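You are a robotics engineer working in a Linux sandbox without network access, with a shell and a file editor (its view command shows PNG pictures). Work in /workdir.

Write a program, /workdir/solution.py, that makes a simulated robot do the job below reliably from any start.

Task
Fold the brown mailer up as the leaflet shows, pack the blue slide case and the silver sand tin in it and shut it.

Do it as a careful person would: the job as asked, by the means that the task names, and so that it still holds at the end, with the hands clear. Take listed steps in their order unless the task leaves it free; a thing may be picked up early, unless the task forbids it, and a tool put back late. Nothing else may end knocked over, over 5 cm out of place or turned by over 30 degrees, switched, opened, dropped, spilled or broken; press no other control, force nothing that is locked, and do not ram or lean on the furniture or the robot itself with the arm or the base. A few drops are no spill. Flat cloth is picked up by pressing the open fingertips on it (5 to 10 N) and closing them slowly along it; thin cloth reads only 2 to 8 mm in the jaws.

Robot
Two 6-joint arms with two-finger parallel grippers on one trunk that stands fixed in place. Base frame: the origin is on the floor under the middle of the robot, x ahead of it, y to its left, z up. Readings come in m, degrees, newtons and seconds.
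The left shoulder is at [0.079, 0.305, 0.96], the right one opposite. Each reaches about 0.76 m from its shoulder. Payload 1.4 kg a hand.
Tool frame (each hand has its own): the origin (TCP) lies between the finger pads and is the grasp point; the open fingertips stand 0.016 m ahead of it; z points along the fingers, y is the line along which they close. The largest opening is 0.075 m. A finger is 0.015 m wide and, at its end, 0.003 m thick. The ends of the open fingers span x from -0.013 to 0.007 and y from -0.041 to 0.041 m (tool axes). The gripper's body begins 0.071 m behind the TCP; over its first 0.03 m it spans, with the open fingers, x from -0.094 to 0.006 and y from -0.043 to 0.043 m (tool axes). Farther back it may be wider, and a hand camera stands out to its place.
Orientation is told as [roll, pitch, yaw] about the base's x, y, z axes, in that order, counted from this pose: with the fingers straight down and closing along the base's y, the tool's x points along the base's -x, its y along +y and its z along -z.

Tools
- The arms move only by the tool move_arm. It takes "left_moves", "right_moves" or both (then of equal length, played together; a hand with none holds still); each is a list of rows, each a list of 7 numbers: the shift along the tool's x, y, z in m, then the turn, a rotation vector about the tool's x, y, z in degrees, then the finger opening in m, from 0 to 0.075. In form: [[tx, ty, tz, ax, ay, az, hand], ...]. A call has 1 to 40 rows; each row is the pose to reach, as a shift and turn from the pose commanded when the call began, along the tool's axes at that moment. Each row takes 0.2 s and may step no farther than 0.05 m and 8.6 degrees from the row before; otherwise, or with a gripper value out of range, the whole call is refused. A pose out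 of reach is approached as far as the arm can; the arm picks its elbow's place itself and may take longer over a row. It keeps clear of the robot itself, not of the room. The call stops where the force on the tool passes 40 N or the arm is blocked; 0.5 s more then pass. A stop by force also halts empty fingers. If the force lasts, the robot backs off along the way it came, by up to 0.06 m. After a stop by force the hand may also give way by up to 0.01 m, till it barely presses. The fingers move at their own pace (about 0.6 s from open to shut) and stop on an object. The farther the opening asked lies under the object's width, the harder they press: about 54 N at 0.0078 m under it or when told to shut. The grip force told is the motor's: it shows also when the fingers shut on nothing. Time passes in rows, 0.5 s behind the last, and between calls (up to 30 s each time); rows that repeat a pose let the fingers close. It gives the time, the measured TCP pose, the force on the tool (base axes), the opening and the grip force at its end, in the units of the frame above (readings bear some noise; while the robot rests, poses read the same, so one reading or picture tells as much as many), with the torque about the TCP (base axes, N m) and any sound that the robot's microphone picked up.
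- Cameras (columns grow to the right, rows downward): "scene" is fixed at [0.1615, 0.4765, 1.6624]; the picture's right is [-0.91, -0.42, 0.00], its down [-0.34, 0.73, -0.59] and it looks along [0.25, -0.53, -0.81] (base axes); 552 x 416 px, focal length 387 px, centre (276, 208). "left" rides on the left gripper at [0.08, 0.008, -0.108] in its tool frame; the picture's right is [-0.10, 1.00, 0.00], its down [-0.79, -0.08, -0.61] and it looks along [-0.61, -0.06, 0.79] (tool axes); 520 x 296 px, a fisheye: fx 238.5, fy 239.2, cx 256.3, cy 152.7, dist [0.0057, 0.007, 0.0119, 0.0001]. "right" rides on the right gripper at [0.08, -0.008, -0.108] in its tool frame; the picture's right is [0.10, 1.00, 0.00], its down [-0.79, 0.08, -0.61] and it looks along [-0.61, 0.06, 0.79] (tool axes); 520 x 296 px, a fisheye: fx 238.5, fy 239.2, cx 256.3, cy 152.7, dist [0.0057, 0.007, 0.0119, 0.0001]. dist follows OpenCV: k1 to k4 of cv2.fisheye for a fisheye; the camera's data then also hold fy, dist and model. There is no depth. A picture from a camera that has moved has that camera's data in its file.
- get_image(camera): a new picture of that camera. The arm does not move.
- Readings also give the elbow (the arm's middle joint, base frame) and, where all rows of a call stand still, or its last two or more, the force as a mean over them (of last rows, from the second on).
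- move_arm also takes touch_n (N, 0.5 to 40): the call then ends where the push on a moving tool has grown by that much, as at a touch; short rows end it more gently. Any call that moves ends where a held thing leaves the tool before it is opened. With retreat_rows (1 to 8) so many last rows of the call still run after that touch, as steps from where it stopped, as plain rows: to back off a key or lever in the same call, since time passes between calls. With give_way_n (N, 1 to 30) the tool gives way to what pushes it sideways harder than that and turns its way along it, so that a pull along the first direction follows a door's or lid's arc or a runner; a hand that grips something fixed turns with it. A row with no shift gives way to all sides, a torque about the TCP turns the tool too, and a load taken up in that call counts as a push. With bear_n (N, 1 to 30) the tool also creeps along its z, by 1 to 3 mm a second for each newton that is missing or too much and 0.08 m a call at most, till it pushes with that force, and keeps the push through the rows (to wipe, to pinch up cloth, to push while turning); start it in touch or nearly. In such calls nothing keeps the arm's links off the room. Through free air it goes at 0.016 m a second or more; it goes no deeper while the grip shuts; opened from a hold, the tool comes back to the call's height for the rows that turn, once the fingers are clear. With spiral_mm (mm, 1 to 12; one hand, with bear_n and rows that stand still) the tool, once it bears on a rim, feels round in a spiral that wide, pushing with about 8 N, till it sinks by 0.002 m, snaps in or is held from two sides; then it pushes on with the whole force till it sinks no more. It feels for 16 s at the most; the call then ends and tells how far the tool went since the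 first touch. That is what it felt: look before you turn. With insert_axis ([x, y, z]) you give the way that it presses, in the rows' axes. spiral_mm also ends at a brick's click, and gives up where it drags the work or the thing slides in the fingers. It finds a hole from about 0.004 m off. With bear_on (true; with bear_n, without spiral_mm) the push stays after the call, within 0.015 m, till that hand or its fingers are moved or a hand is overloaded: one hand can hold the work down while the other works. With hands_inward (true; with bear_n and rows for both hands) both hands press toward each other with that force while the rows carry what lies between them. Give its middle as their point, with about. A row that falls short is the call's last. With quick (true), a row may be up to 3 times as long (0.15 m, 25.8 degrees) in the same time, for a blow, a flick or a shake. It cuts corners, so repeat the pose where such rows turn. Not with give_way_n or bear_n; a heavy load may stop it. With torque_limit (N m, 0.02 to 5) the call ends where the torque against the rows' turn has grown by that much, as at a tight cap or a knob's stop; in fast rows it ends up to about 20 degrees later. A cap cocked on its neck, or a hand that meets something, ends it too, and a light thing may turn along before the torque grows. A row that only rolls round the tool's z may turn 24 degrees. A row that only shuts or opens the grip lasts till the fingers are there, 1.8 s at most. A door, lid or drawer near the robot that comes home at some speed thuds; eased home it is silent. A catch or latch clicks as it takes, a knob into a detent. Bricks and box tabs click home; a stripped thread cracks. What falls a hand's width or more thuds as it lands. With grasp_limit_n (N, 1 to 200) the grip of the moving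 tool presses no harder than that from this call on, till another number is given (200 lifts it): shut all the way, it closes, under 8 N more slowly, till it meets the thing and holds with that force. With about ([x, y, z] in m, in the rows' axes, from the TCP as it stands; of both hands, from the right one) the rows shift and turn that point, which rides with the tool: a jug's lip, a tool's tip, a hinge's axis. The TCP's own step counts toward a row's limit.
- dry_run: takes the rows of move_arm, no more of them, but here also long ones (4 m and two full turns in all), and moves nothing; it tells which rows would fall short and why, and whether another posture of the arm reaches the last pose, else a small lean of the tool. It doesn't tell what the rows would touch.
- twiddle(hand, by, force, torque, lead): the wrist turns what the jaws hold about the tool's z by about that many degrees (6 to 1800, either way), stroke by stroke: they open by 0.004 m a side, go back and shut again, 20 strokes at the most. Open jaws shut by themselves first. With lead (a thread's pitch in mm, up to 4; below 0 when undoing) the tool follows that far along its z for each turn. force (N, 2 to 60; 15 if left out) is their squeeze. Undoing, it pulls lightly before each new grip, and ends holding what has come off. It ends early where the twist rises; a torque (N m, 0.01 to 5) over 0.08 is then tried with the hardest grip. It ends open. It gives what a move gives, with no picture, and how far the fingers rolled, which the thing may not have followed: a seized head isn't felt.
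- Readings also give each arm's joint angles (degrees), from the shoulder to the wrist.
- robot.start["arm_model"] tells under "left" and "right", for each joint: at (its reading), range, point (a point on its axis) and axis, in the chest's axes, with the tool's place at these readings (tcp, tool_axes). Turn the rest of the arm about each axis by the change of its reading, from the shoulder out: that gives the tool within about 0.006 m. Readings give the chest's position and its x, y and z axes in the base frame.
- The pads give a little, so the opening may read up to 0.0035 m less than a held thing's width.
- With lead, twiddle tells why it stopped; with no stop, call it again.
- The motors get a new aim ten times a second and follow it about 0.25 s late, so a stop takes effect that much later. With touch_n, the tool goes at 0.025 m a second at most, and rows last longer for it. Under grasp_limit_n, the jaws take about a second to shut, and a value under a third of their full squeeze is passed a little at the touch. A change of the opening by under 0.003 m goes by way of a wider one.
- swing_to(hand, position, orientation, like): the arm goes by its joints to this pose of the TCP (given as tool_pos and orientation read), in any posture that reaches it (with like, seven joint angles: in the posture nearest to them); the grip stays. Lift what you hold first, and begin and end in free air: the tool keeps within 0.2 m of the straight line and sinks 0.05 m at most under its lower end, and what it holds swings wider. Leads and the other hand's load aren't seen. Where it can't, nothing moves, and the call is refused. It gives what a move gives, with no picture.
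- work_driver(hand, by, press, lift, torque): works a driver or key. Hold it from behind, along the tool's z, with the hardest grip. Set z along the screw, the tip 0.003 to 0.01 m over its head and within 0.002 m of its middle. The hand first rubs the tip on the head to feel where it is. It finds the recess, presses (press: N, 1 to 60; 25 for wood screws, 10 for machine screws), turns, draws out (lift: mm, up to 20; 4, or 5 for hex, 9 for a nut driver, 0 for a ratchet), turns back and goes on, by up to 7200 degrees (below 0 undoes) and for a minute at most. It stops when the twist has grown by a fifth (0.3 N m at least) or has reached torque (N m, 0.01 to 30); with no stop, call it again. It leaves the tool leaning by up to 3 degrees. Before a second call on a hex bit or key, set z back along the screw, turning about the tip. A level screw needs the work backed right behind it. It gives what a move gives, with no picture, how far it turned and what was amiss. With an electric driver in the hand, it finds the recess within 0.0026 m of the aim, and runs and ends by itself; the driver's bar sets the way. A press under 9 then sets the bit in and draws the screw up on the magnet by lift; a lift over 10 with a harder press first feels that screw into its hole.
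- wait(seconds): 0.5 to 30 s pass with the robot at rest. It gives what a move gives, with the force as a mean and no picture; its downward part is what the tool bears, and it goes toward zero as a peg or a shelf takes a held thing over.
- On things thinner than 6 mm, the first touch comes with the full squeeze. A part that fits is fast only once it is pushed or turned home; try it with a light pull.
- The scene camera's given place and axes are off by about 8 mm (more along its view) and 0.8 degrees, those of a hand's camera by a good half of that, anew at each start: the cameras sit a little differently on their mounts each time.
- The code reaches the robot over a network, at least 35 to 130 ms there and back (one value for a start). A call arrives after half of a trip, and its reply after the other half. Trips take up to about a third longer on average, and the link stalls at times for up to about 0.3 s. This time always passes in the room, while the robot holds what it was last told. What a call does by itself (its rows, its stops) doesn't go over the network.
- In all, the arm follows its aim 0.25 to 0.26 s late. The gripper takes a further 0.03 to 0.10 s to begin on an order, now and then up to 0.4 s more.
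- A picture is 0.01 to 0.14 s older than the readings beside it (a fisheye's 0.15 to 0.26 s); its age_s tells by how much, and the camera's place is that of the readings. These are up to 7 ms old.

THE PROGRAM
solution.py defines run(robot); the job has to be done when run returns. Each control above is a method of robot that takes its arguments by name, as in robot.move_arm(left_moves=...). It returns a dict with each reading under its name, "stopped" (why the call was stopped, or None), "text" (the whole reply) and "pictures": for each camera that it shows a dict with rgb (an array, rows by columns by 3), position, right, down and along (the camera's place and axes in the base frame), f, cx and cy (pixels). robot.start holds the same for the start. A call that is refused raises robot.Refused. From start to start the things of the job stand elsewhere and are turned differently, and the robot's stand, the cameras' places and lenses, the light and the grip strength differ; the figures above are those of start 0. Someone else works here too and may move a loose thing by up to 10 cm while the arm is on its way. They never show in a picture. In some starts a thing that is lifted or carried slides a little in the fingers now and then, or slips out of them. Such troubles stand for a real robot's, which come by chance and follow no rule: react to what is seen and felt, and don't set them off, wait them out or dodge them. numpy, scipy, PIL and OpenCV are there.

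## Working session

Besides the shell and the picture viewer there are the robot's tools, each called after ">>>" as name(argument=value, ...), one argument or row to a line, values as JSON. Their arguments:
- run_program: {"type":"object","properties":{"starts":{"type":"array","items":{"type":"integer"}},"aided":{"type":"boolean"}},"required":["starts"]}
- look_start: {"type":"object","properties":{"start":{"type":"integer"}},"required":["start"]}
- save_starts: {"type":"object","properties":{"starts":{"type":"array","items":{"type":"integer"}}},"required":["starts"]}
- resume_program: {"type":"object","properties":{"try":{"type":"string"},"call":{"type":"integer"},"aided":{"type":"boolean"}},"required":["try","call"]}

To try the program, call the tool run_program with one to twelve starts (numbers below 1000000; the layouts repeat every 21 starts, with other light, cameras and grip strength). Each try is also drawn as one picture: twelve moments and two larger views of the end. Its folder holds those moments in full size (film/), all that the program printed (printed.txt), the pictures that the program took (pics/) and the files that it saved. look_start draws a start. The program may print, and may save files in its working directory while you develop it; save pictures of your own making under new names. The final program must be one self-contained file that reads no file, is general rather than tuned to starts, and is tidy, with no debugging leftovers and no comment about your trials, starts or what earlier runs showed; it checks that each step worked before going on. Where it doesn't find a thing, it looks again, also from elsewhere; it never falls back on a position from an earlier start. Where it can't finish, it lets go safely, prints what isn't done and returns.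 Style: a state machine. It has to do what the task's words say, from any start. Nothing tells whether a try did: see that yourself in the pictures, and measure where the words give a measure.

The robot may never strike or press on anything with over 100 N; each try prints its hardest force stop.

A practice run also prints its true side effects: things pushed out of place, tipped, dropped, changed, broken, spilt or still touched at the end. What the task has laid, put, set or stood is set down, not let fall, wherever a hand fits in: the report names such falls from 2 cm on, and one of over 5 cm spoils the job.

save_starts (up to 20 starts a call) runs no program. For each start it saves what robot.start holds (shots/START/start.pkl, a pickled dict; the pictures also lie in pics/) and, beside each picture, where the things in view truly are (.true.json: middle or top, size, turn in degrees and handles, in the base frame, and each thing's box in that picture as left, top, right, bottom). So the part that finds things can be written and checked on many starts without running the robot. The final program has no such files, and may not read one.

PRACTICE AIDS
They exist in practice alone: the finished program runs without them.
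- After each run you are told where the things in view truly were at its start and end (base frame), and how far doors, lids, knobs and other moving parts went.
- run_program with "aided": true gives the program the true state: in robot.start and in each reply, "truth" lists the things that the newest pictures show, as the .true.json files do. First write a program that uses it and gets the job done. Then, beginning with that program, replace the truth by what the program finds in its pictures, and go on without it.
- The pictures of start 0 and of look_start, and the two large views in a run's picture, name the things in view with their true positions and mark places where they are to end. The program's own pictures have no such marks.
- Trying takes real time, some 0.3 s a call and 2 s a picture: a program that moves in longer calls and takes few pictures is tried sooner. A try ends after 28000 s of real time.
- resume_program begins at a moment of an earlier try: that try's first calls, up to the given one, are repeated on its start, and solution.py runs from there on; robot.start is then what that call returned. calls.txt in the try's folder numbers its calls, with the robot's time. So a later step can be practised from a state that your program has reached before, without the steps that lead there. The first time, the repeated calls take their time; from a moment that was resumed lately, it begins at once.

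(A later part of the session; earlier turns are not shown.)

>>> run_program(
  starts=[141,115,112,106,107,108,109,111,114,116,117,124],
)

```text
start 141: the program ran to its end; ended at 859 s after 390 calls; force stops 0; side effects: none; picture: runs/073_start141/film.png
truly, at the start (base frame, m): brown mailer middle [0.476, -0.042, 0.741], turned -110.0 degrees; blue slide case middle [0.642, 0.194, 0.749], turned -19.0 degrees; brown mailer inside top [0.48, -0.043, 0.743], turned -110.0 degrees; silver sand tin middle [0.537, -0.364, 0.749], turned -145.0 degrees; brown mailer right inner wall middle [0.411, -0.219, 0.741], turned to 0.0 degrees (shut 90.0, open 0.0)
truly, at the end (base frame, m): brown mailer middle [0.415, -0.013, 0.741], turned -91.0 degrees; brown mailer right wall top middle [0.414, -0.098, 0.804], turned to 91.4 degrees (shut 90.0, open 0.0); brown mailer right outer wall middle [0.414, -0.101, 0.773], turned to 89.6 degrees (shut 90.0, open 0.0); brown mailer right inner wall middle [0.414, -0.094, 0.773], turned to 88.0 degrees (shut 90.0, open 0.0); brown mailer left wall top middle [0.417, 0.072, 0.805], turned to 88.0 degrees (shut 90.0, open 0.0); brown mailer right lid wing middle [0.415, -0.088, 0.78], turned to 95.1 degrees (shut 90.0, open 0.0); brown mailer left outer wall middle [0.417, 0.076, 0.773], turned to 89.6 degrees (shut 90.0, open 0.0); brown mailer left inner wall middle [0.417, 0.069, 0.774], turned to 91.4 degrees (shut 90.0, open 0.0); brown mailer tuck flap middle [0.364, -0.012, 0.774], turned to 89.3 degrees (shut 90.0, open 0.0); brown mailer front wall middle [0.361, -0.012, 0.773], turned to 89.2 degrees (shut 90.0, open 0.0); brown mailer lid middle [0.416, -0.013, 0.803], turned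 to 90.3 degrees (shut 90.0, open 0.0)
truly, parts that move: brown mailer right inner wall turns from 90 (shut) to 0 (open) degrees: 0 at the start, 0 to 110.5 on the way, 88 at the end; brown mailer left front ear turns from 90 (shut) to 0 (open) degrees: -0 at the start, -54.4 to 156.3 on the way, 89.5 at the end; brown mailer left inner wall turns from 90 (shut) to 0 (open) degrees: 0 at the start, 0 to 110.6 on the way, 91.4 at the end; brown mailer left wall top turns from 90 (shut) to 0 (open) degrees: 0 at the start, -0.5 to 93.1 on the way, 88 at the end; brown mailer right wall top turns from 90 (shut) to 0 (open) degrees: 0 at the start, -0.1 to 99.1 on the way, 91.4 at the end; brown mailer right outer wall turns from 90 (shut) to 0 (open) degrees: -0 at the start, -0.4 to 90.4 on the way, 89.6 at the end; brown mailer right front ear turns from 90 (shut) to 0 (open) degrees: -0 at the start, -54.4 to 157.7 on the way, 89.5 at the end; brown mailer right back ear turns from 90 (shut) to 0 (open) degrees: 0 at the start, -4.5 to 156.1 on the way, 89.5 at the end
pack: the robot stopped: stopped in row 9 (right hand): the held thing left the tool; the commanded pose is now the measured one
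The mailer is folded up, packed and shut.

start 115: the program ran to its end; ended at 764 s after 351 calls; force stops 0; side effects: none; picture: runs/073_start115/film.png
truly, at the start (base frame, m): brown mailer middle [0.354, -0.154, 0.741], turned -75.0 degrees; blue slide case middle [0.545, 0.114, 0.749], turned -104.0 degrees; brown mailer inside top [0.358, -0.153, 0.743], turned -75.0 degrees; silver sand tin middle [0.569, -0.321, 0.749], turned -105.0 degrees; brown mailer right front ear middle [0.302, -0.281, 0.741], turned to -0.0 degrees (shut 90.0, open 0.0); brown mailer right outer wall middle [0.386, -0.27, 0.741], turned to -0.0 degrees (shut 90.0, open 0.0); brown mailer right wall top middle [0.395, -0.303, 0.741], turned to 0.0 degrees (shut 90.0, open 0.0); brown mailer right inner wall middle [0.404, -0.336, 0.741], turned to 0.0 degrees (shut 90.0, open 0.0); brown mailer front wall middle [0.272, -0.177, 0.741], turned to 0.0 degrees (shut 90.0, open 0.0); brown mailer right back ear middle [0.464, -0.237, 0.741], turned to 0.0 degrees (shut 90.0, open 0.0); brown mailer back wall middle [0.437, -0.131, 0.741], turned to -0.0 degrees (shut 90.0, open 0.0); brown mailer right lid wing middle [0.544, -0.206, 0.741], turned to 0.0 degrees (shut 90.0, open 0.0); brown mailer left front ear middle [0.244, -0.071, 0.741], turned to -0.0 degrees (shut 90.0, open 0.0); brown mailer left outer wall middle [0.322, -0.038, 0.741], turned to -0.0 degrees (shut 90.0, open 0.0); brown mailer lid middle [0.517, -0.109, 0.741], turned to -0.0 degrees (shut 90.0, open 0.0); brown mailer left back ear middle [0.406, -0.027, 0.741], turned to 0.0 degrees (shut 90.0, open 0.0)
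truly, at the end (base frame, m): brown mailer middle [0.398, 0.002, 0.741], turned -91.0 degrees; brown mailer left wall top middle [0.399, 0.087, 0.805], turned to 88.8 degrees (shut 90.0, open 0.0); brown mailer right wall top middle [0.397, -0.083, 0.804], turned to 91.1 degrees (shut 90.0, open 0.0); brown mailer left outer wall middle [0.399, 0.091, 0.773], turned to 89.6 degrees (shut 90.0, open 0.0); brown mailer left inner wall middle [0.399, 0.084, 0.774], turned to 90.5 degrees (shut 90.0, open 0.0); brown mailer right outer wall middle [0.397, -0.086, 0.773], turned to 89.6 degrees (shut 90.0, open 0.0); brown mailer left lid wing middle [0.4, 0.079, 0.779], turned to 91.2 degrees (shut 90.0, open 0.0); brown mailer right inner wall middle [0.397, -0.079, 0.773], turned to 88.2 degrees (shut 90.0, open 0.0); brown mailer lid middle [0.398, 0.002, 0.802], turned to 91.5 degrees (shut 90.0, open 0.0); brown mailer front wall middle [0.344, 0.003, 0.773], turned to 89.4 degrees (shut 90.0, open 0.0); brown mailer tuck flap middle [0.347, 0.003, 0.772], turned to 88.0 degrees (shut 90.0, open 0.0)
truly, parts that move: brown mailer right front ear turns from 90 (shut) to 0 (open) degrees: -0 at the start, -35.5 to 157.7 on the way, 89.5 at the end; brown mailer right outer wall turns from 90 (shut) to 0 (open) degrees: -0 at the start, -0 to 90.4 on the way, 89.6 at the end; brown mailer right wall top turns from 90 (shut) to 0 (open) degrees: 0 at the start, -0.3 to 99 on the way, 91.1 at the end; brown mailer right inner wall turns from 90 (shut) to 0 (open) degrees: 0 at the start, 0 to 102.7 on the way, 88.2 at the end; brown mailer front wall turns from 90 (shut) to 0 (open) degrees: 0 at the start, 0 to 150.2 on the way, 89.4 at the end; brown mailer right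 back ear turns from 90 (shut) to 0 (open) degrees: 0 at the start, -4.2 to 155.6 on the way, 89.5 at the end; brown mailer back wall turns from 90 (shut) to 0 (open) degrees: -0 at the start, -0.1 to 137.6 on the way, 91 at the end; brown mailer right lid wing turns from 90 (shut) to 0 (open) degrees: 0 at the start, 0 to 170 on the way, 92.8 at the end
The mailer is folded up, packed and shut.

start 112: the program ran to its end; ended at 840 s after 378 calls; force stops 0; side effects: none; picture: runs/073_start112/film.png
truly, at the start (base frame, m): brown mailer middle [0.545, 0.044, 0.741], turned 104.0 degrees; blue slide case middle [0.374, 0.221, 0.749], turned -115.0 degrees; brown mailer inside top [0.541, 0.043, 0.743], turned 104.0 degrees; silver sand tin middle [0.523, -0.263, 0.749], turned 55.0 degrees; brown mailer tuck flap middle [0.303, -0.018, 0.741], turned to -0.0 degrees (shut 90.0, open 0.0); brown mailer left lid wing middle [0.405, -0.095, 0.741], turned to 0.0 degrees (shut 90.0, open 0.0); brown mailer lid middle [0.38, 0.002, 0.741], turned to -0.0 degrees (shut 90.0, open 0.0); brown mailer left back ear middle [0.49, -0.082, 0.741], turned to 0.0 degrees (shut 90.0, open 0.0); brown mailer back wall middle [0.462, 0.023, 0.741], turned to -0.0 degrees (shut 90.0, open 0.0); brown mailer right lid wing middle [0.356, 0.099, 0.741], turned to 0.0 degrees (shut 90.0, open 0.0); brown mailer right back ear middle [0.436, 0.129, 0.741], turned to 0.0 degrees (shut 90.0, open 0.0); brown mailer left outer wall middle [0.574, -0.072, 0.741], turned to -0.0 degrees (shut 90.0, open 0.0); brown mailer left wall top middle [0.583, -0.106, 0.741], turned to 0.0 degrees (shut 90.0, open 0.0); brown mailer left inner wall middle [0.591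, -0.139, 0.741], turned to 0.0 degrees (shut 90.0, open 0.0); brown mailer right outer wall middle [0.515, 0.16, 0.741], turned to -0.0 degrees (shut 90.0, open 0.0); brown mailer left front ear middle [0.653, -0.041, 0.741], turned to -0.0 degrees (shut 90.0, open 0.0)
truly, at the end (base frame, m): brown mailer middle [0.398, -0.011, 0.741], turned -92.0 degrees; brown mailer right wall top middle [0.395, -0.097, 0.805], turned to 85.2 degrees (shut 90.0, open 0.0); brown mailer right outer wall middle [0.395, -0.1, 0.773], turned to 89.6 degrees (shut 90.0, open 0.0); brown mailer right inner wall middle [0.395, -0.093, 0.774], turned to 94.1 degrees (shut 90.0, open 0.0); brown mailer right lid wing middle [0.396, -0.087, 0.779], turned to 94.4 degrees (shut 90.0, open 0.0); brown mailer left wall top middle [0.402, 0.074, 0.805], turned to 85.7 degrees (shut 90.0, open 0.0); brown mailer left outer wall middle [0.402, 0.077, 0.773], turned to 89.6 degrees (shut 90.0, open 0.0); brown mailer left inner wall middle [0.401, 0.07, 0.774], turned to 93.6 degrees (shut 90.0, open 0.0); brown mailer lid middle [0.398, -0.011, 0.802], turned to 91.3 degrees (shut 90.0, open 0.0); brown mailer front wall middle [0.344, -0.009, 0.773], turned to 89.2 degrees (shut 90.0, open 0.0)
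truly, parts that move: brown mailer tuck flap turns from 90 (shut) to 0 (open) degrees: -0 at the start, -0.1 to 128.3 on the way, 88.3 at the end; brown mailer left lid wing turns from 90 (shut) to 0 (open) degrees: 0 at the start, -7.1 to 168.3 on the way, 92.6 at the end; brown mailer lid turns from 90 (shut) to 0 (open) degrees: -0 at the start, -29.4 to 91.3 on the way, 91.3 at the end; brown mailer left back ear turns from 90 (shut) to 0 (open) degrees: 0 at the start, -4 to 145.3 on the way, 89.5 at the end; brown mailer back wall turns from 90 (shut) to 0 (open) degrees: -0 at the start, -0 to 137.5 on the way, 91.2 at the end; brown mailer right lid wing turns from 90 (shut) to 0 (open) degrees: 0 at the start, 0 to 171.6 on the way, 94.4 at the end; brown mailer right back ear turns from 90 (shut) to 0 (open) degrees: 0 at the start, -4 to 154.8 on the way, 89.5 at the end; brown mailer left outer wall turns from 90 (shut) to 0 (open) degrees: -0 at the start, -3.6 to 90.4 on the way, 89.6 at the end
The mailer is folded up, packed and shut.

start 106: the program ran to its end; ended at 824 s after 371 calls; force stops 0; side effects: none; picture: runs/073_start106/film.png
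truly, at the start (base frame, m): brown mailer middle [0.365, 0.031, 0.741], turned 136.0 degrees; blue slide case middle [0.492, 0.424, 0.749], turned 76.0 degrees; brown mailer inside top [0.362, 0.028, 0.743], turned 136.0 degrees; silver sand tin middle [0.287, -0.224, 0.749], turned -34.0 degrees; brown mailer lid middle [0.247, -0.09, 0.741], turned to -0.0 degrees (shut 90.0, open 0.0); brown mailer back wall middle [0.305, -0.03, 0.741], turned to -0.0 degrees (shut 90.0, open 0.0); brown mailer tuck flap middle [0.191, -0.148, 0.741], turned to -0.0 degrees (shut 90.0, open 0.0); brown mailer left lid wing middle [0.318, -0.16, 0.741], turned to 0.0 degrees (shut 90.0, open 0.0); brown mailer right lid wing middle [0.175, -0.021, 0.741], turned to 0.0 degrees (shut 90.0, open 0.0); brown mailer right wall top middle [0.254, 0.139, 0.741], turned to 0.0 degrees (shut 90.0, open 0.0); brown mailer right outer wall middle [0.279, 0.115, 0.741], turned to -0.0 degrees (shut 90.0, open 0.0); brown mailer right inner wall middle [0.23, 0.163, 0.741], turned to 0.0 degrees (shut 90.0, open 0.0); brown mailer right front ear middle [0.346, 0.167, 0.741], turned to -0.0 degrees (shut 90.0, open 0.0); brown mailer left back ear middle [0.384, -0.105, 0.741], turned to 0.0 degrees (shut 90.0, open 0.0); brown mailer right back ear middle [0.228, 0.047, 0.741], turned to 0.0 degrees (shut 90.0, open 0.0); brown mailer front wall middle [0.424, 0.092, 0.741], turned to 0.0 degrees (shut 90.0, open 0.0)
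truly, at the end (base frame, m): brown mailer middle [0.386, -0.006, 0.741], turned -92.0 degrees; brown mailer right wall top middle [0.382, -0.091, 0.805], turned to 86.5 degrees (shut 90.0, open 0.0); brown mailer right outer wall middle [0.382, -0.094, 0.773], turned to 89.6 degrees (shut 90.0, open 0.0); brown mailer right inner wall middle [0.382, -0.087, 0.774], turned to 92.8 degrees (shut 90.0, open 0.0); brown mailer left wall top middle [0.389, 0.079, 0.805], turned to 86.5 degrees (shut 90.0, open 0.0); brown mailer left outer wall middle [0.389, 0.083, 0.773], turned to 89.6 degrees (shut 90.0, open 0.0); brown mailer left inner wall middle [0.389, 0.075, 0.774], turned to 92.8 degrees (shut 90.0, open 0.0); brown mailer lid middle [0.386, -0.006, 0.802], turned to 91.3 degrees (shut 90.0, open 0.0); brown mailer front wall middle [0.331, -0.004, 0.773], turned to 89.2 degrees (shut 90.0, open 0.0)
truly, parts that move: brown mailer lid turns from 90 (shut) to 0 (open) degrees: -0 at the start, -31.5 to 91.4 on the way, 91.3 at the end; brown mailer back wall turns from 90 (shut) to 0 (open) degrees: -0 at the start, -0.2 to 137.4 on the way, 91.2 at the end; brown mailer tuck flap turns from 90 (shut) to 0 (open) degrees: -0 at the start, -0 to 128.4 on the way, 88.3 at the end; brown mailer left lid wing turns from 90 (shut) to 0 (open) degrees: 0 at the start, -6.8 to 169.8 on the way, 93.1 at the end; brown mailer right lid wing turns from 90 (shut) to 0 (open) degrees: 0 at the start, 0 to 169.9 on the way, 93.3 at the end; brown mailer right wall top turns from 90 (shut) to 0 (open) degrees: 0 at the start, 0 to 98.8 on the way, 86.5 at the end; brown mailer right outer wall turns from 90 (shut) to 0 (open) degrees: -0 at the start, -0 to 90.4 on the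 way, 89.6 at the end; brown mailer right inner wall turns from 90 (shut) to 0 (open) degrees: 0 at the start, -0.1 to 110.5 on the way, 92.8 at the end
pack: the robot stopped: stopped in row 8 (right hand): the held thing left the tool; the commanded pose is now the measured one
The mailer is folded up, packed and shut.

start 107: the program ran to its end; ended at 795 s after 361 calls; force stops 0; side effects: none; picture: runs/073_start107/film.png
truly, at the start (base frame, m): brown mailer middle [0.392, -0.035, 0.741], turned -120.0 degrees; blue slide case middle [0.324, 0.267, 0.749], turned 93.0 degrees; brown mailer inside top [0.396, -0.037, 0.743], turned -120.0 degrees; silver sand tin middle [0.563, -0.414, 0.749], turned -33.0 degrees; brown mailer right back ear middle [0.411, -0.171, 0.741], turned to 0.0 degrees (shut 90.0, open 0.0); brown mailer left front ear middle [0.374, 0.102, 0.741], turned to -0.0 degrees (shut 90.0, open 0.0); brown mailer right wall top middle [0.315, -0.169, 0.741], turned to 0.0 degrees (shut 90.0, open 0.0); brown mailer right inner wall middle [0.298, -0.198, 0.741], turned to 0.0 degrees (shut 90.0, open 0.0); brown mailer right outer wall middle [0.332, -0.138, 0.741], turned to -0.0 degrees (shut 90.0, open 0.0); brown mailer front wall middle [0.319, 0.008, 0.741], turned to 0.0 degrees (shut 90.0, open 0.0); brown mailer right lid wing middle [0.489, -0.206, 0.741], turned to 0.0 degrees (shut 90.0, open 0.0); brown mailer left outer wall middle [0.453, 0.069, 0.741], turned to -0.0 degrees (shut 90.0, open 0.0); brown mailer back wall middle [0.466, -0.078, 0.741], turned to -0.0 degrees (shut 90.0, open 0.0); brown mailer left wall top middle [0.47, 0.099, 0.741], turned to 0.0 degrees (shut 90.0,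 open 0.0); brown mailer right front ear middle [0.265, -0.087, 0.741], turned to -0.0 degrees (shut 90.0, open 0.0); brown mailer left inner wall middle [0.487, 0.129, 0.741], turned to 0.0 degrees (shut 90.0, open 0.0)
truly, at the end (base frame, m): brown mailer middle [0.396, -0.005, 0.741], turned -90.0 degrees; brown mailer right wall top middle [0.396, -0.09, 0.804], turned to 92.4 degrees (shut 90.0, open 0.0); brown mailer right outer wall middle [0.396, -0.093, 0.773], turned to 89.6 degrees (shut 90.0, open 0.0); brown mailer right inner wall middle [0.396, -0.086, 0.773], turned to 86.9 degrees (shut 90.0, open 0.0); brown mailer left wall top middle [0.396, 0.08, 0.805], turned to 86.7 degrees (shut 90.0, open 0.0); brown mailer left outer wall middle [0.396, 0.084, 0.773], turned to 89.6 degrees (shut 90.0, open 0.0); brown mailer left inner wall middle [0.396, 0.076, 0.774], turned to 92.7 degrees (shut 90.0, open 0.0); brown mailer lid middle [0.396, -0.005, 0.802], turned to 91.4 degrees (shut 90.0, open 0.0); brown mailer front wall middle [0.342, -0.005, 0.773], turned to 89.2 degrees (shut 90.0, open 0.0)
truly, parts that move: brown mailer right back ear turns from 90 (shut) to 0 (open) degrees: 0 at the start, -3.8 to 153.3 on the way, 89.5 at the end; brown mailer left front ear turns from 90 (shut) to 0 (open) degrees: -0 at the start, -32.4 to 157.6 on the way, 89.5 at the end; brown mailer right wall top turns from 90 (shut) to 0 (open) degrees: 0 at the start, -0.1 to 99 on the way, 92.4 at the end; brown mailer right inner wall turns from 90 (shut) to 0 (open) degrees: 0 at the start, 0 to 105.6 on the way, 86.9 at the end; brown mailer right outer wall turns from 90 (shut) to 0 (open) degrees: -0 at the start, -0.2 to 90.4 on the way, 89.6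 at the end; brown mailer front wall turns from 90 (shut) to 0 (open) degrees: 0 at the start, 0 to 149.5 on the way, 89.2 at the end; brown mailer right lid wing turns from 90 (shut) to 0 (open) degrees: 0 at the start, -0.1 to 172 on the way, 94.8 at the end; brown mailer left outer wall turns from 90 (shut) to 0 (open) degrees: -0 at the start, -1.9 to 90.4 on the way, 89.6 at the end
The mailer is folded up, packed and shut.

start 108: the program ran to its end; ended at 782 s after 352 calls; force stops 0; side effects: none; picture: runs/073_start108/film.png
truly, at the start (base frame, m): brown mailer middle [0.31, -0.11, 0.741], turned -145.0 degrees; blue slide case middle [0.287, 0.149, 0.749], turned 76.0 degrees; brown mailer inside top [0.312, -0.114, 0.743], turned -145.0 degrees; silver sand tin middle [0.27, -0.341, 0.749], turned -35.0 degrees; brown mailer front wall middle [0.261, -0.041, 0.741], turned to 0.0 degrees (shut 90.0, open 0.0); brown mailer right lid wing middle [0.325, -0.307, 0.741], turned to 0.0 degrees (shut 90.0, open 0.0); brown mailer left front ear middle [0.351, 0.021, 0.741], turned to -0.0 degrees (shut 90.0, open 0.0); brown mailer tuck flap middle [0.453, -0.315, 0.741], turned to -0.0 degrees (shut 90.0, open 0.0); brown mailer right front ear middle [0.173, -0.104, 0.741], turned to -0.0 degrees (shut 90.0, open 0.0); brown mailer lid middle [0.407, -0.249, 0.741], turned to -0.0 degrees (shut 90.0, open 0.0); brown mailer left outer wall middle [0.408, -0.041, 0.741], turned to -0.0 degrees (shut 90.0, open 0.0); brown mailer right back ear middle [0.269, -0.242, 0.741], turned to 0.0 degrees (shut 90.0, open 0.0); brown mailer left wall top middle [0.437, -0.021, 0.741], turned to 0.0 degrees (shut 90.0, open 0.0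); brown mailer right outer wall middle [0.212, -0.179, 0.741], turned to -0.0 degrees (shut 90.0, open 0.0); brown mailer back wall middle [0.359, -0.18, 0.741], turned to -0.0 degrees (shut 90.0, open 0.0); brown mailer left inner wall middle [0.465, -0.002, 0.741], turned to 0.0 degrees (shut 90.0, open 0.0)
truly, at the end (base frame, m): brown mailer middle [0.393, 0.005, 0.741], turned -90.0 degrees; brown mailer left wall top middle [0.392, 0.09, 0.805], turned to 87.8 degrees (shut 90.0, open 0.0); brown mailer right wall top middle [0.393, -0.08, 0.805], turned to 88.2 degrees (shut 90.0, open 0.0); brown mailer left outer wall middle [0.392, 0.093, 0.773], turned to 89.6 degrees (shut 90.0, open 0.0); brown mailer right outer wall middle [0.393, -0.084, 0.773], turned to 89.6 degrees (shut 90.0, open 0.0); brown mailer left inner wall middle [0.392, 0.086, 0.774], turned to 91.5 degrees (shut 90.0, open 0.0); brown mailer right inner wall middle [0.393, -0.077, 0.774], turned to 91.1 degrees (shut 90.0, open 0.0); brown mailer left lid wing middle [0.394, 0.081, 0.779], turned to 92.8 degrees (shut 90.0, open 0.0); brown mailer lid middle [0.393, 0.005, 0.802], turned to 91.4 degrees (shut 90.0, open 0.0); brown mailer front wall middle [0.338, 0.005, 0.773], turned to 89.1 degrees (shut 90.0, open 0.0)
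truly, parts that move: brown mailer front wall turns from 90 (shut) to 0 (open) degrees: 0 at the start, 0 to 152.4 on the way, 89.1 at the end; brown mailer right lid wing turns from 90 (shut) to 0 (open) degrees: 0 at the start, 0 to 170.9 on the way, 93.9 at the end; brown mailer left front ear turns from 90 (shut) to 0 (open) degrees: -0 at the start, -44.4 to 158.4 on the way, 89.5 at the end; brown mailer tuck flap turns from 90 (shut) to 0 (open) degrees: -0 at the start, -0 to 130.3 on the way, 88.2 at the end; brown mailer right front ear turns from 90 (shut) to 0 (open) degrees: -0 at the start, -44.4 to 158.9 on the way, 89.5 at the end; brown mailer lid turns from 90 (shut) to 0 (open) degrees: -0 at the start, -29.7 to 91.5 on the way, 91.4 at the end; brown mailer left outer wall turns from 90 (shut) to 0 (open) degrees: -0 at the start, -2.5 to 90.4 on the way, 89.6 at the end; brown mailer right back ear turns from 90 (shut) to 0 (open) degrees: 0 at the start, -3.9 to 154.6 on the way, 89.5 at the end
The mailer is folded up, packed and shut.

start 109: the program ran to its end; ended at 781 s after 350 calls; force stops 0; side effects: none; picture: runs/073_start109/film.png
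truly, at the start (base frame, m): brown mailer middle [0.443, -0.036, 0.741], turned -56.0 degrees; blue slide case middle [0.455, 0.247, 0.749], turned -36.0 degrees; brown mailer inside top [0.446, -0.034, 0.743], turned -56.0 degrees; silver sand tin middle [0.408, -0.438, 0.749], turned 136.0 degrees; brown mailer left wall top middle [0.356, 0.092, 0.741], turned to 0.0 degrees (shut 90.0, open 0.0); brown mailer left inner wall middle [0.336, 0.12, 0.741], turned to 0.0 degrees (shut 90.0, open 0.0); brown mailer left outer wall middle [0.375, 0.063, 0.741], turned to -0.0 degrees (shut 90.0, open 0.0); brown mailer left front ear middle [0.312, 0.006, 0.741], turned to -0.0 degrees (shut 90.0, open 0.0); brown mailer right front ear middle [0.435, -0.174, 0.741], turned to -0.0 degrees (shut 90.0, open 0.0); brown mailer left back ear middle [0.451, 0.101, 0.741], turned to 0.0 degrees (shut 90.0, open 0.0); brown mailer front wall middle [0.373, -0.084, 0.741], turned to 0.0 degrees (shut 90.0, open 0.0); brown mailer back wall middle [0.514, 0.012, 0.741], turned to -0.0 degrees (shut 90.0, open 0.0); brown mailer right outer wall middle [0.511, -0.135, 0.741], turned to -0.0 degrees (shut 90.0, open 0.0); brown mailer right wall top middle [0.53, -0.164, 0.741], turned to 0.0 degrees (shut 90.0, open 0.0); brown mailer left lid wing middle [0.527, 0.142, 0.741], turned to 0.0 degrees (shut 90.0, open 0.0); brown mailer right inner wall middle [0.55, -0.192, 0.741], turned to 0.0 degrees (shut 90.0, open 0.0)
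truly, at the end (base frame, m): brown mailer middle [0.397, -0.005, 0.741], turned -91.0 degrees; brown mailer right wall top middle [0.396, -0.09, 0.805], turned to 89.4 degrees (shut 90.0, open 0.0); brown mailer right outer wall middle [0.396, -0.094, 0.773], turned to 89.6 degrees (shut 90.0, open 0.0); brown mailer left wall top middle [0.398, 0.08, 0.805], turned to 83.6 degrees (shut 90.0, open 0.0); brown mailer right inner wall middle [0.396, -0.086, 0.774], turned to 89.9 degrees (shut 90.0, open 0.0); brown mailer left outer wall middle [0.398, 0.084, 0.773], turned to 89.6 degrees (shut 90.0, open 0.0); brown mailer left inner wall middle [0.398, 0.076, 0.774], turned to 95.7 degrees (shut 90.0, open 0.0); brown mailer lid middle [0.397, -0.005, 0.802], turned to 91.3 degrees (shut 90.0, open 0.0); brown mailer front wall middle [0.342, -0.004, 0.773], turned to 89.2 degrees (shut 90.0, open 0.0)
truly, parts that move: brown mailer left wall top turns from 90 (shut) to 0 (open) degrees: 0 at the start, -0.2 to 91.4 on the way, 83.6 at the end; brown mailer left inner wall turns from 90 (shut) to 0 (open) degrees: 0 at the start, 0 to 110.2 on the way, 95.7 at the end; brown mailer left outer wall turns from 90 (shut) to 0 (open) degrees: -0 at the start, -3.3 to 90.4 on the way, 89.6 at the end; brown mailer left front ear turns from 90 (shut) to 0 (open) degrees: -0 at the start, -35.8 to 157.3 on the way, 90 at the end; brown mailer right front ear turns from 90 (shut) to 0 (open) degrees: -0 at the start, -35.8 to 160.1 on the way, 89.5 at the end; brown mailer left back ear turns from 90 (shut) to 0 (open) degrees: 0 at the start, -4.4 to 132.4 on the way, 89.5 at the end; brown mailer front wall turns from 90 (shut) to 0 (open) degrees: 0 at the start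, 0 to 150.3 on the way, 89.2 at the end; brown mailer back wall turns from 90 (shut) to 0 (open) degrees: -0 at the start, -0.1 to 137.7 on the way, 91.2 at the end
The mailer is folded up, packed and shut.

start 111: the program ran to its end; ended at 752 s after 325 calls; force stops 0; side effects: none; picture: runs/073_start111/film.png
truly, at the start (base frame, m): brown mailer middle [0.461, 0.053, 0.741], turned 172.0 degrees; blue slide case middle [0.496, 0.336, 0.749], turned 46.0 degrees; brown mailer inside top [0.46, 0.049, 0.743], turned 172.0 degrees; silver sand tin middle [0.424, -0.367, 0.749], turned -23.0 degrees; brown mailer tuck flap middle [0.424, -0.194, 0.741], turned to -0.0 degrees (shut 90.0, open 0.0); brown mailer right lid wing middle [0.337, -0.1, 0.741], turned to 0.0 degrees (shut 90.0, open 0.0); brown mailer lid middle [0.436, -0.114, 0.741], turned to -0.0 degrees (shut 90.0, open 0.0); brown mailer right back ear middle [0.341, -0.014, 0.741], turned to 0.0 degrees (shut 90.0, open 0.0); brown mailer back wall middle [0.448, -0.032, 0.741], turned to -0.0 degrees (shut 90.0, open 0.0); brown mailer left lid wing middle [0.535, -0.129, 0.741], turned to 0.0 degrees (shut 90.0, open 0.0); brown mailer left back ear middle [0.556, -0.046, 0.741], turned to 0.0 degrees (shut 90.0, open 0.0); brown mailer right outer wall middle [0.342, 0.071, 0.741], turned to -0.0 degrees (shut 90.0, open 0.0); brown mailer right wall top middle [0.308, 0.076, 0.741], turned to 0.0 degrees (shut 90.0, open 0.0); brown mailer right inner wall middle [0.274, 0.081, 0.741], turned to 0.0 degrees (shut 90.0, open 0.0); brown mailer left outer wall middle [0.58, 0.036, 0.741], turned to -0.0 degrees (shut 90.0, open 0.0); brown mailer right front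 ear middle [0.366, 0.152, 0.741], turned to -0.0 degrees (shut 90.0, open 0.0)
truly, at the end (base frame, m): brown mailer middle [0.406, -0.007, 0.741], turned -90.0 degrees; brown mailer right wall top middle [0.406, -0.092, 0.805], turned to 83.6 degrees (shut 90.0, open 0.0); brown mailer right outer wall middle [0.406, -0.095, 0.773], turned to 89.6 degrees (shut 90.0, open 0.0); brown mailer right inner wall middle [0.406, -0.088, 0.774], turned to 95.7 degrees (shut 90.0, open 0.0); brown mailer left wall top middle [0.406, 0.079, 0.805], turned to 83.3 degrees (shut 90.0, open 0.0); brown mailer left outer wall middle [0.406, 0.082, 0.773], turned to 89.6 degrees (shut 90.0, open 0.0); brown mailer left inner wall middle [0.406, 0.075, 0.774], turned to 96.0 degrees (shut 90.0, open 0.0); brown mailer lid middle [0.407, -0.007, 0.802], turned to 91.6 degrees (shut 90.0, open 0.0); brown mailer front wall middle [0.351, -0.006, 0.773], turned to 89.2 degrees (shut 90.0, open 0.0)
truly, parts that move: brown mailer tuck flap turns from 90 (shut) to 0 (open) degrees: -0 at the start, -0 to 130.3 on the way, 87.9 at the end; brown mailer right lid wing turns from 90 (shut) to 0 (open) degrees: 0 at the start, 0 to 168.4 on the way, 92.1 at the end; brown mailer lid turns from 90 (shut) to 0 (open) degrees: -0 at the start, -31.5 to 92 on the way, 91.6 at the end; brown mailer right back ear turns from 90 (shut) to 0 (open) degrees: 0 at the start, -4.3 to 156.3 on the way, 89.5 at the end; brown mailer back wall turns from 90 (shut) to 0 (open) degrees: -0 at the start, -0 to 137.7 on the way, 90.6 at the end; brown mailer left lid wing turns from 90 (shut) to 0 (open) degrees: 0 at the start, -7.1 to 170 on the way, 93 at the end; brown mailer left back ear turns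 from 90 (shut) to 0 (open) degrees: 0 at the start, -4.3 to 143.7 on the way, 89.5 at the end; brown mailer right outer wall turns from 90 (shut) to 0 (open) degrees: -0 at the start, -0 to 90.4 on the way, 89.6 at the end
The mailer is folded up, packed and shut.

start 114: the program ran to its end; ended at 881 s after 374 calls; force stops 0; side effects: none; picture: runs/073_start114/film.png
truly, at the start (base frame, m): brown mailer middle [0.444, -0.044, 0.741], turned 66.0 degrees; blue slide case middle [0.322, 0.365, 0.749], turned -61.0 degrees; brown mailer inside top [0.44, -0.042, 0.743], turned 66.0 degrees; silver sand tin middle [0.454, -0.308, 0.749], turned -150.0 degrees; brown mailer right lid wing middle [0.329, 0.116, 0.741], turned to 0.0 degrees (shut 90.0, open 0.0); brown mailer lid middle [0.289, 0.025, 0.741], turned to -0.0 degrees (shut 90.0, open 0.0); brown mailer right back ear middle [0.411, 0.09, 0.741], turned to 0.0 degrees (shut 90.0, open 0.0); brown mailer tuck flap middle [0.215, 0.057, 0.741], turned to -0.0 degrees (shut 90.0, open 0.0); brown mailer back wall middle [0.366, -0.009, 0.741], turned to -0.0 degrees (shut 90.0, open 0.0); brown mailer left inner wall middle [0.368, -0.217, 0.741], turned to 0.0 degrees (shut 90.0, open 0.0); brown mailer right outer wall middle [0.492, 0.066, 0.741], turned to -0.0 degrees (shut 90.0, open 0.0); brown mailer right wall top middle [0.506, 0.098, 0.741], turned to 0.0 degrees (shut 90.0, open 0.0); brown mailer left lid wing middle [0.248, -0.067, 0.741], turned to 0.0 degrees (shut 90.0, open 0.0); brown mailer right inner wall middle [0.52, 0.13, 0.741], turned to 0.0 degrees (shut 90.0, open 0.0); brown mailer left wall top middle [0.382, -0.185, 0.741], turned to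 0.0 degrees (shut 90.0, open 0.0); brown mailer left back ear middle [0.323, -0.109, 0.741], turned to 0.0 degrees (shut 90.0, open 0.0)
truly, at the end (base frame, m): brown mailer middle [0.393, 0.001, 0.741], turned -93.0 degrees; brown mailer right wall top middle [0.388, -0.084, 0.805], turned to 88.9 degrees (shut 90.0, open 0.0); brown mailer left wall top middle [0.397, 0.087, 0.805], turned to 80.7 degrees (shut 90.0, open 0.0); brown mailer right outer wall middle [0.388, -0.087, 0.773], turned to 89.6 degrees (shut 90.0, open 0.0); brown mailer left outer wall middle [0.397, 0.09, 0.773], turned to 89.6 degrees (shut 90.0, open 0.0); brown mailer right inner wall middle [0.389, -0.08, 0.774], turned to 90.4 degrees (shut 90.0, open 0.0); brown mailer right lid wing middle [0.389, -0.074, 0.78], turned to 94.0 degrees (shut 90.0, open 0.0); brown mailer left inner wall middle [0.397, 0.083, 0.775], turned to 98.6 degrees (shut 90.0, open 0.0); brown mailer lid middle [0.393, 0.001, 0.804], turned to 89.8 degrees (shut 90.0, open 0.0); brown mailer front wall middle [0.338, 0.004, 0.773], turned to 89.1 degrees (shut 90.0, open 0.0)
truly, parts that move: brown mailer right lid wing turns from 90 (shut) to 0 (open) degrees: 0 at the start, -0.1 to 172 on the way, 94 at the end; brown mailer lid turns from 90 (shut) to 0 (open) degrees: -0 at the start, -34.4 to 91.4 on the way, 89.8 at the end; brown mailer right back ear turns from 90 (shut) to 0 (open) degrees: 0 at the start, -3.4 to 155.2 on the way, 89.5 at the end; brown mailer tuck flap turns from 90 (shut) to 0 (open) degrees: -0 at the start, -0 to 138 on the way, 89.9 at the end; brown mailer back wall turns from 90 (shut) to 0 (open) degrees: -0 at the start, -0.1 to 137 on the way, 91.2 at the end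; brown mailer left inner wall turns from 90 (shut) to 0 (open) degrees: 0 at the start, 0 to 111.9 on the way, 98.6 at the end; brown mailer right outer wall turns from 90 (shut) to 0 (open) degrees: -0 at the start, -0 to 90.4 on the way, 89.6 at the end; brown mailer right wall top turns from 90 (shut) to 0 (open) degrees: 0 at the start, 0 to 98.1 on the way, 88.9 at the end
close: the lid is not in sight
The mailer is folded up, packed and shut.

start 116: the program ran to its end; ended at 805 s after 348 calls; force stops 0; side effects: none; picture: runs/073_start116/film.png
truly, at the start (base frame, m): brown mailer middle [0.429, -0.02, 0.741], turned 38.0 degrees; blue slide case middle [0.523, 0.198, 0.749], turned 64.0 degrees; brown mailer inside top [0.426, -0.017, 0.743], turned 38.0 degrees; silver sand tin middle [0.467, -0.368, 0.749], turned -49.0 degrees; brown mailer left inner wall middle [0.28, -0.136, 0.741], turned to -0.0 degrees (shut 90.0, open 0.0); brown mailer left wall top middle [0.307, -0.115, 0.741], turned to -0.0 degrees (shut 90.0, open 0.0); brown mailer left outer wall middle [0.334, -0.094, 0.741], turned to -0.0 degrees (shut 90.0, open 0.0); brown mailer left front ear middle [0.395, -0.153, 0.741], turned to -0.0 degrees (shut 90.0, open 0.0); brown mailer left back ear middle [0.291, -0.02, 0.741], turned to 0.0 degrees (shut 90.0, open 0.0); brown mailer front wall middle [0.481, -0.087, 0.741], turned to 0.0 degrees (shut 90.0, open 0.0); brown mailer back wall middle [0.376, 0.048, 0.741], turned to -0.0 degrees (shut 90.0, open 0.0); brown mailer left lid wing middle [0.246, 0.053, 0.741], turned to -0.0 degrees (shut 90.0, open 0.0); brown mailer lid middle [0.325, 0.114, 0.741], turned to -0.0 degrees (shut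 90.0, open 0.0); brown mailer tuck flap middle [0.276, 0.177, 0.741], turned to -0.0 degrees (shut 90.0, open 0.0); brown mailer right front ear middle [0.566, -0.02, 0.741], turned to -0.0 degrees (shut 90.0, open 0.0); brown mailer right lid wing middle [0.404, 0.175, 0.741], turned to 0.0 degrees (shut 90.0, open 0.0)
truly, at the end (base frame, m): brown mailer middle [0.404, -0.002, 0.741], turned -90.0 degrees; brown mailer right wall top middle [0.404, -0.087, 0.804], turned to 91.7 degrees (shut 90.0, open 0.0); brown mailer left wall top middle [0.405, 0.083, 0.805], turned to 86.9 degrees (shut 90.0, open 0.0); brown mailer right outer wall middle [0.404, -0.091, 0.773], turned to 89.6 degrees (shut 90.0, open 0.0); brown mailer right inner wall middle [0.404, -0.084, 0.773], turned to 87.7 degrees (shut 90.0, open 0.0); brown mailer left outer wall middle [0.405, 0.086, 0.773], turned to 89.6 degrees (shut 90.0, open 0.0); brown mailer left inner wall middle [0.405, 0.079, 0.774], turned to 92.4 degrees (shut 90.0, open 0.0); brown mailer left lid wing middle [0.406, 0.073, 0.779], turned to 95.2 degrees (shut 90.0, open 0.0); brown mailer lid middle [0.405, -0.002, 0.802], turned to 91.4 degrees (shut 90.0, open 0.0); brown mailer front wall middle [0.35, -0.002, 0.773], turned to 89.1 degrees (shut 90.0, open 0.0)
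truly, parts that move: brown mailer left inner wall turns from 90 (shut) to 0 (open) degrees: -0 at the start, -0 to 106 on the way, 92.4 at the end; brown mailer left wall top turns from 90 (shut) to 0 (open) degrees: -0 at the start, -0.2 to 92.8 on the way, 86.9 at the end; brown mailer left outer wall turns from 90 (shut) to 0 (open) degrees: -0 at the start, -3.3 to 90.4 on the way, 89.6 at the end; brown mailer left front ear turns from 90 (shut) to 0 (open) degrees: -0 at the start, -45.3 to 159.3 on the way, 89.5 at the end; brown mailer left back ear turns from 90 (shut) to 0 (open) degrees: 0 at the start, -5.5 to 145.4 on the way, 89.5 at the end; brown mailer front wall turns from 90 (shut) to 0 (open) degrees: 0 at the start, 0 to 152.7 on the way, 89.1 at the end; brown mailer back wall turns from 90 (shut) to 0 (open) degrees: -0 at the start, -0.1 to 138.4 on the way, 91.1 at the end; brown mailer left lid wing turns from 90 (shut) to 0 (open) degrees: -0 at the start, -8 to 172 on the way, 95.2 at the end
The mailer is folded up, packed and shut.

start 117: the program ran to its end; ended at 772 s after 345 calls; force stops 0; side effects: none; picture: runs/073_start117/film.png
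truly, at the start (base frame, m): brown mailer middle [0.379, 0.081, 0.741], turned 147.0 degrees; blue slide case middle [0.349, 0.341, 0.749], turned -100.0 degrees; brown mailer inside top [0.377, 0.078, 0.743], turned 147.0 degrees; silver sand tin middle [0.364, -0.244, 0.749], turned -71.0 degrees; brown mailer lid middle [0.286, -0.061, 0.741], turned to -0.0 degrees (shut 90.0, open 0.0); brown mailer left lid wing middle [0.37, -0.115, 0.741], turned to 0.0 degrees (shut 90.0, open 0.0); brown mailer tuck flap middle [0.242, -0.128, 0.741], turned to -0.0 degrees (shut 90.0, open 0.0); brown mailer back wall middle [0.332, 0.01, 0.741], turned to -0.0 degrees (shut 90.0, open 0.0); brown mailer left back ear middle [0.424, -0.048, 0.741], turned to 0.0 degrees (shut 90.0, open 0.0); brown mailer right front ear middle [0.334, 0.211, 0.741], turned to -0.0 degrees (shut 90.0, open 0.0); brown mailer right lid wing middle [0.202, -0.006, 0.741], turned to 0.0 degrees (shut 90.0, open 0.0); brown mailer right outer wall middle [0.278, 0.147, 0.741], turned to -0.0 degrees (shut 90.0, open 0.0); brown mailer right wall top middle [0.249, 0.166, 0.741], turned to -0.0 degrees (shut 90.0, open 0.0); brown mailer right back ear middle [0.242, 0.07, 0.741], turned to 0.0 degrees (shut 90.0, open 0.0); brown mailer right inner wall middle [0.22, 0.185, 0.741], turned to 0.0 degrees (shut 90.0, open 0.0); brown mailer front wall middle [0.425, 0.153, 0.741], turned to 0.0 degrees (shut 90.0, open 0.0)
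truly, at the end (base frame, m): brown mailer middle [0.398, 0.0, 0.741], turned -91.0 degrees; brown mailer right wall top middle [0.396, -0.085, 0.804], turned to 90.6 degrees (shut 90.0, open 0.0); brown mailer left wall top middle [0.399, 0.086, 0.805], turned to 89.4 degrees (shut 90.0, open 0.0); brown mailer right outer wall middle [0.396, -0.088, 0.773], turned to 89.6 degrees (shut 90.0, open 0.0); brown mailer left outer wall middle [0.4, 0.089, 0.773], turned to 89.6 degrees (shut 90.0, open 0.0); brown mailer right inner wall middle [0.397, -0.081, 0.773], turned to 88.7 degrees (shut 90.0, open 0.0); brown mailer left inner wall middle [0.399, 0.082, 0.774], turned to 90.0 degrees (shut 90.0, open 0.0); brown mailer right lid wing middle [0.398, -0.075, 0.779], turned to 92.9 degrees (shut 90.0, open 0.0); brown mailer front wall middle [0.344, 0.001, 0.773], turned to 89.1 degrees (shut 90.0, open 0.0); brown mailer lid middle [0.398, 0.0, 0.802], turned to 91.3 degrees (shut 90.0, open 0.0)
truly, parts that move: brown mailer lid turns from 90 (shut) to 0 (open) degrees: -0 at the start, -31 to 91.3 on the way, 91.3 at the end; brown mailer left lid wing turns from 90 (shut) to 0 (open) degrees: 0 at the start, -6.6 to 168.7 on the way, 92.3 at the end; brown mailer tuck flap turns from 90 (shut) to 0 (open) degrees: -0 at the start, -0.1 to 131.5 on the way, 88.3 at the end; brown mailer back wall turns from 90 (shut) to 0 (open) degrees: -0 at the start, -0.1 to 137.4 on the way, 91.2 at the end; brown mailer left back ear turns from 90 (shut) to 0 (open) degrees: 0 at the start, -4 to 144.1 on the way, 89.5 at the end; brown mailer right front ear turns from 90 (shut) to 0 (open) degrees: -0 at the start, -50.7 to 159 on the way, 89.5 at the end; brown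 mailer right lid wing turns from 90 (shut) to 0 (open) degrees: 0 at the start, 0 to 170.2 on the way, 92.9 at the end; brown mailer right outer wall turns from 90 (shut) to 0 (open) degrees: -0 at the start, -0 to 90.4 on the way, 89.6 at the end
The mailer is folded up, packed and shut.

start 124: the program ran to its end; ended at 760 s after 349 calls; force stops 0; side effects: none; picture: runs/073_start124/film.png
truly, at the start (base frame, m): brown mailer middle [0.312, 0.047, 0.741], turned -58.0 degrees; blue slide case middle [0.512, 0.353, 0.749], turned 113.0 degrees; brown mailer inside top [0.315, 0.049, 0.743], turned -58.0 degrees; silver sand tin middle [0.43, -0.261, 0.749], turned 84.0 degrees; brown mailer right front ear middle [0.298, -0.09, 0.741], turned to -0.0 degrees (shut 90.0, open 0.0); brown mailer left back ear middle [0.325, 0.184, 0.741], turned to 0.0 degrees (shut 90.0, open 0.0); brown mailer back wall middle [0.384, 0.093, 0.741], turned to -0.0 degrees (shut 90.0, open 0.0); brown mailer right outer wall middle [0.375, -0.055, 0.741], turned to -0.0 degrees (shut 90.0, open 0.0); brown mailer right wall top middle [0.394, -0.084, 0.741], turned to 0.0 degrees (shut 90.0, open 0.0); brown mailer left lid wing middle [0.402, 0.222, 0.741], turned to 0.0 degrees (shut 90.0, open 0.0); brown mailer right inner wall middle [0.412, -0.113, 0.741], turned to 0.0 degrees (shut 90.0, open 0.0); brown mailer lid middle [0.455, 0.137, 0.741], turned to -0.0 degrees (shut 90.0, open 0.0); brown mailer left outer wall middle [0.248, 0.149, 0.741], turned to -0.0 degrees (shut 90.0, open 0.0); brown mailer left wall top middle [0.23, 0.178, 0.741], turned to 0.0 degrees (shut 90.0, open 0.0); brown mailer front wall middle [0.24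, 0.002, 0.741], turned to 0.0 degrees (shut 90.0, open 0.0); brown mailer left inner wall middle [0.211, 0.207, 0.741], turned to 0.0 degrees (shut 90.0, open 0.0)
truly, at the end (base frame, m): brown mailer middle [0.399, -0.001, 0.741], turned -88.0 degrees; brown mailer right wall top middle [0.403, -0.086, 0.805], turned to 87.5 degrees (shut 90.0, open 0.0); brown mailer left wall top middle [0.396, 0.084, 0.805], turned to 87.5 degrees (shut 90.0, open 0.0); brown mailer right outer wall middle [0.403, -0.089, 0.773], turned to 89.6 degrees (shut 90.0, open 0.0); brown mailer right inner wall middle [0.403, -0.082, 0.774], turned to 91.8 degrees (shut 90.0, open 0.0); brown mailer left outer wall middle [0.396, 0.088, 0.773], turned to 89.6 degrees (shut 90.0, open 0.0); brown mailer left inner wall middle [0.396, 0.081, 0.774], turned to 91.8 degrees (shut 90.0, open 0.0); brown mailer left lid wing middle [0.397, 0.075, 0.779], turned to 93.7 degrees (shut 90.0, open 0.0); brown mailer front wall middle [0.345, -0.003, 0.773], turned to 89.2 degrees (shut 90.0, open 0.0); brown mailer lid middle [0.4, -0.001, 0.802], turned to 91.3 degrees (shut 90.0, open 0.0)
truly, parts that move: brown mailer right front ear turns from 90 (shut) to 0 (open) degrees: -0 at the start, -51.6 to 157.8 on the way, 89.5 at the end; brown mailer left back ear turns from 90 (shut) to 0 (open) degrees: 0 at the start, -3.7 to 144.6 on the way, 89.5 at the end; brown mailer back wall turns from 90 (shut) to 0 (open) degrees: -0 at the start, -0.1 to 137.2 on the way, 91.2 at the end; brown mailer right outer wall turns from 90 (shut) to 0 (open) degrees: -0 at the start, -0 to 90.4 on the way, 89.6 at the end; brown mailer right wall top turns from 90 (shut) to 0 (open) degrees: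 0 at the start, -0.2 to 99.1 on the way, 87.5 at the end; brown mailer left lid wing turns from 90 (shut) to 0 (open) degrees: 0 at the start, -8 to 172 on the way, 93.7 at the end; brown mailer right inner wall turns from 90 (shut) to 0 (open) degrees: 0 at the start, 0 to 110.6 on the way, 91.8 at the end; brown mailer lid turns from 90 (shut) to 0 (open) degrees: -0 at the start, -30.1 to 91.4 on the way, 91.3 at the end
The mailer is folded up, packed and shut.
```

```bash
cd /workdir && cmp solution.py dev/final_073.py && echo same && wc -l solution.py && ls runs | tail -15 && ls runs/073_start141 runs/073_start141/film && cat runs/073_start141/printed.txt | tail -40
```

```text
same
1974 solution.py
070_start31
071_start31
072_start31
073_start106
073_start107
073_start108
073_start109
073_start111
073_start112
073_start114
073_start115
073_start116
073_start117
073_start124
073_start141
runs/073_start141:
calls.txt
film
film.png
pics
printed.txt
solution.py

runs/073_start141/film:
00_0s.png
01_13s.png
02_59s.png
03_112s.png
04_147s.png
05_186s.png
06_265s.png
07_342s.png
08_428s.png
09_530s.png
10_733s.png
11_859s.png
pack: the robot stopped: stopped in row 9 (right hand): the held thing left the tool; the commanded pose is now the measured one
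The mailer is folded up, packed and shut.
```

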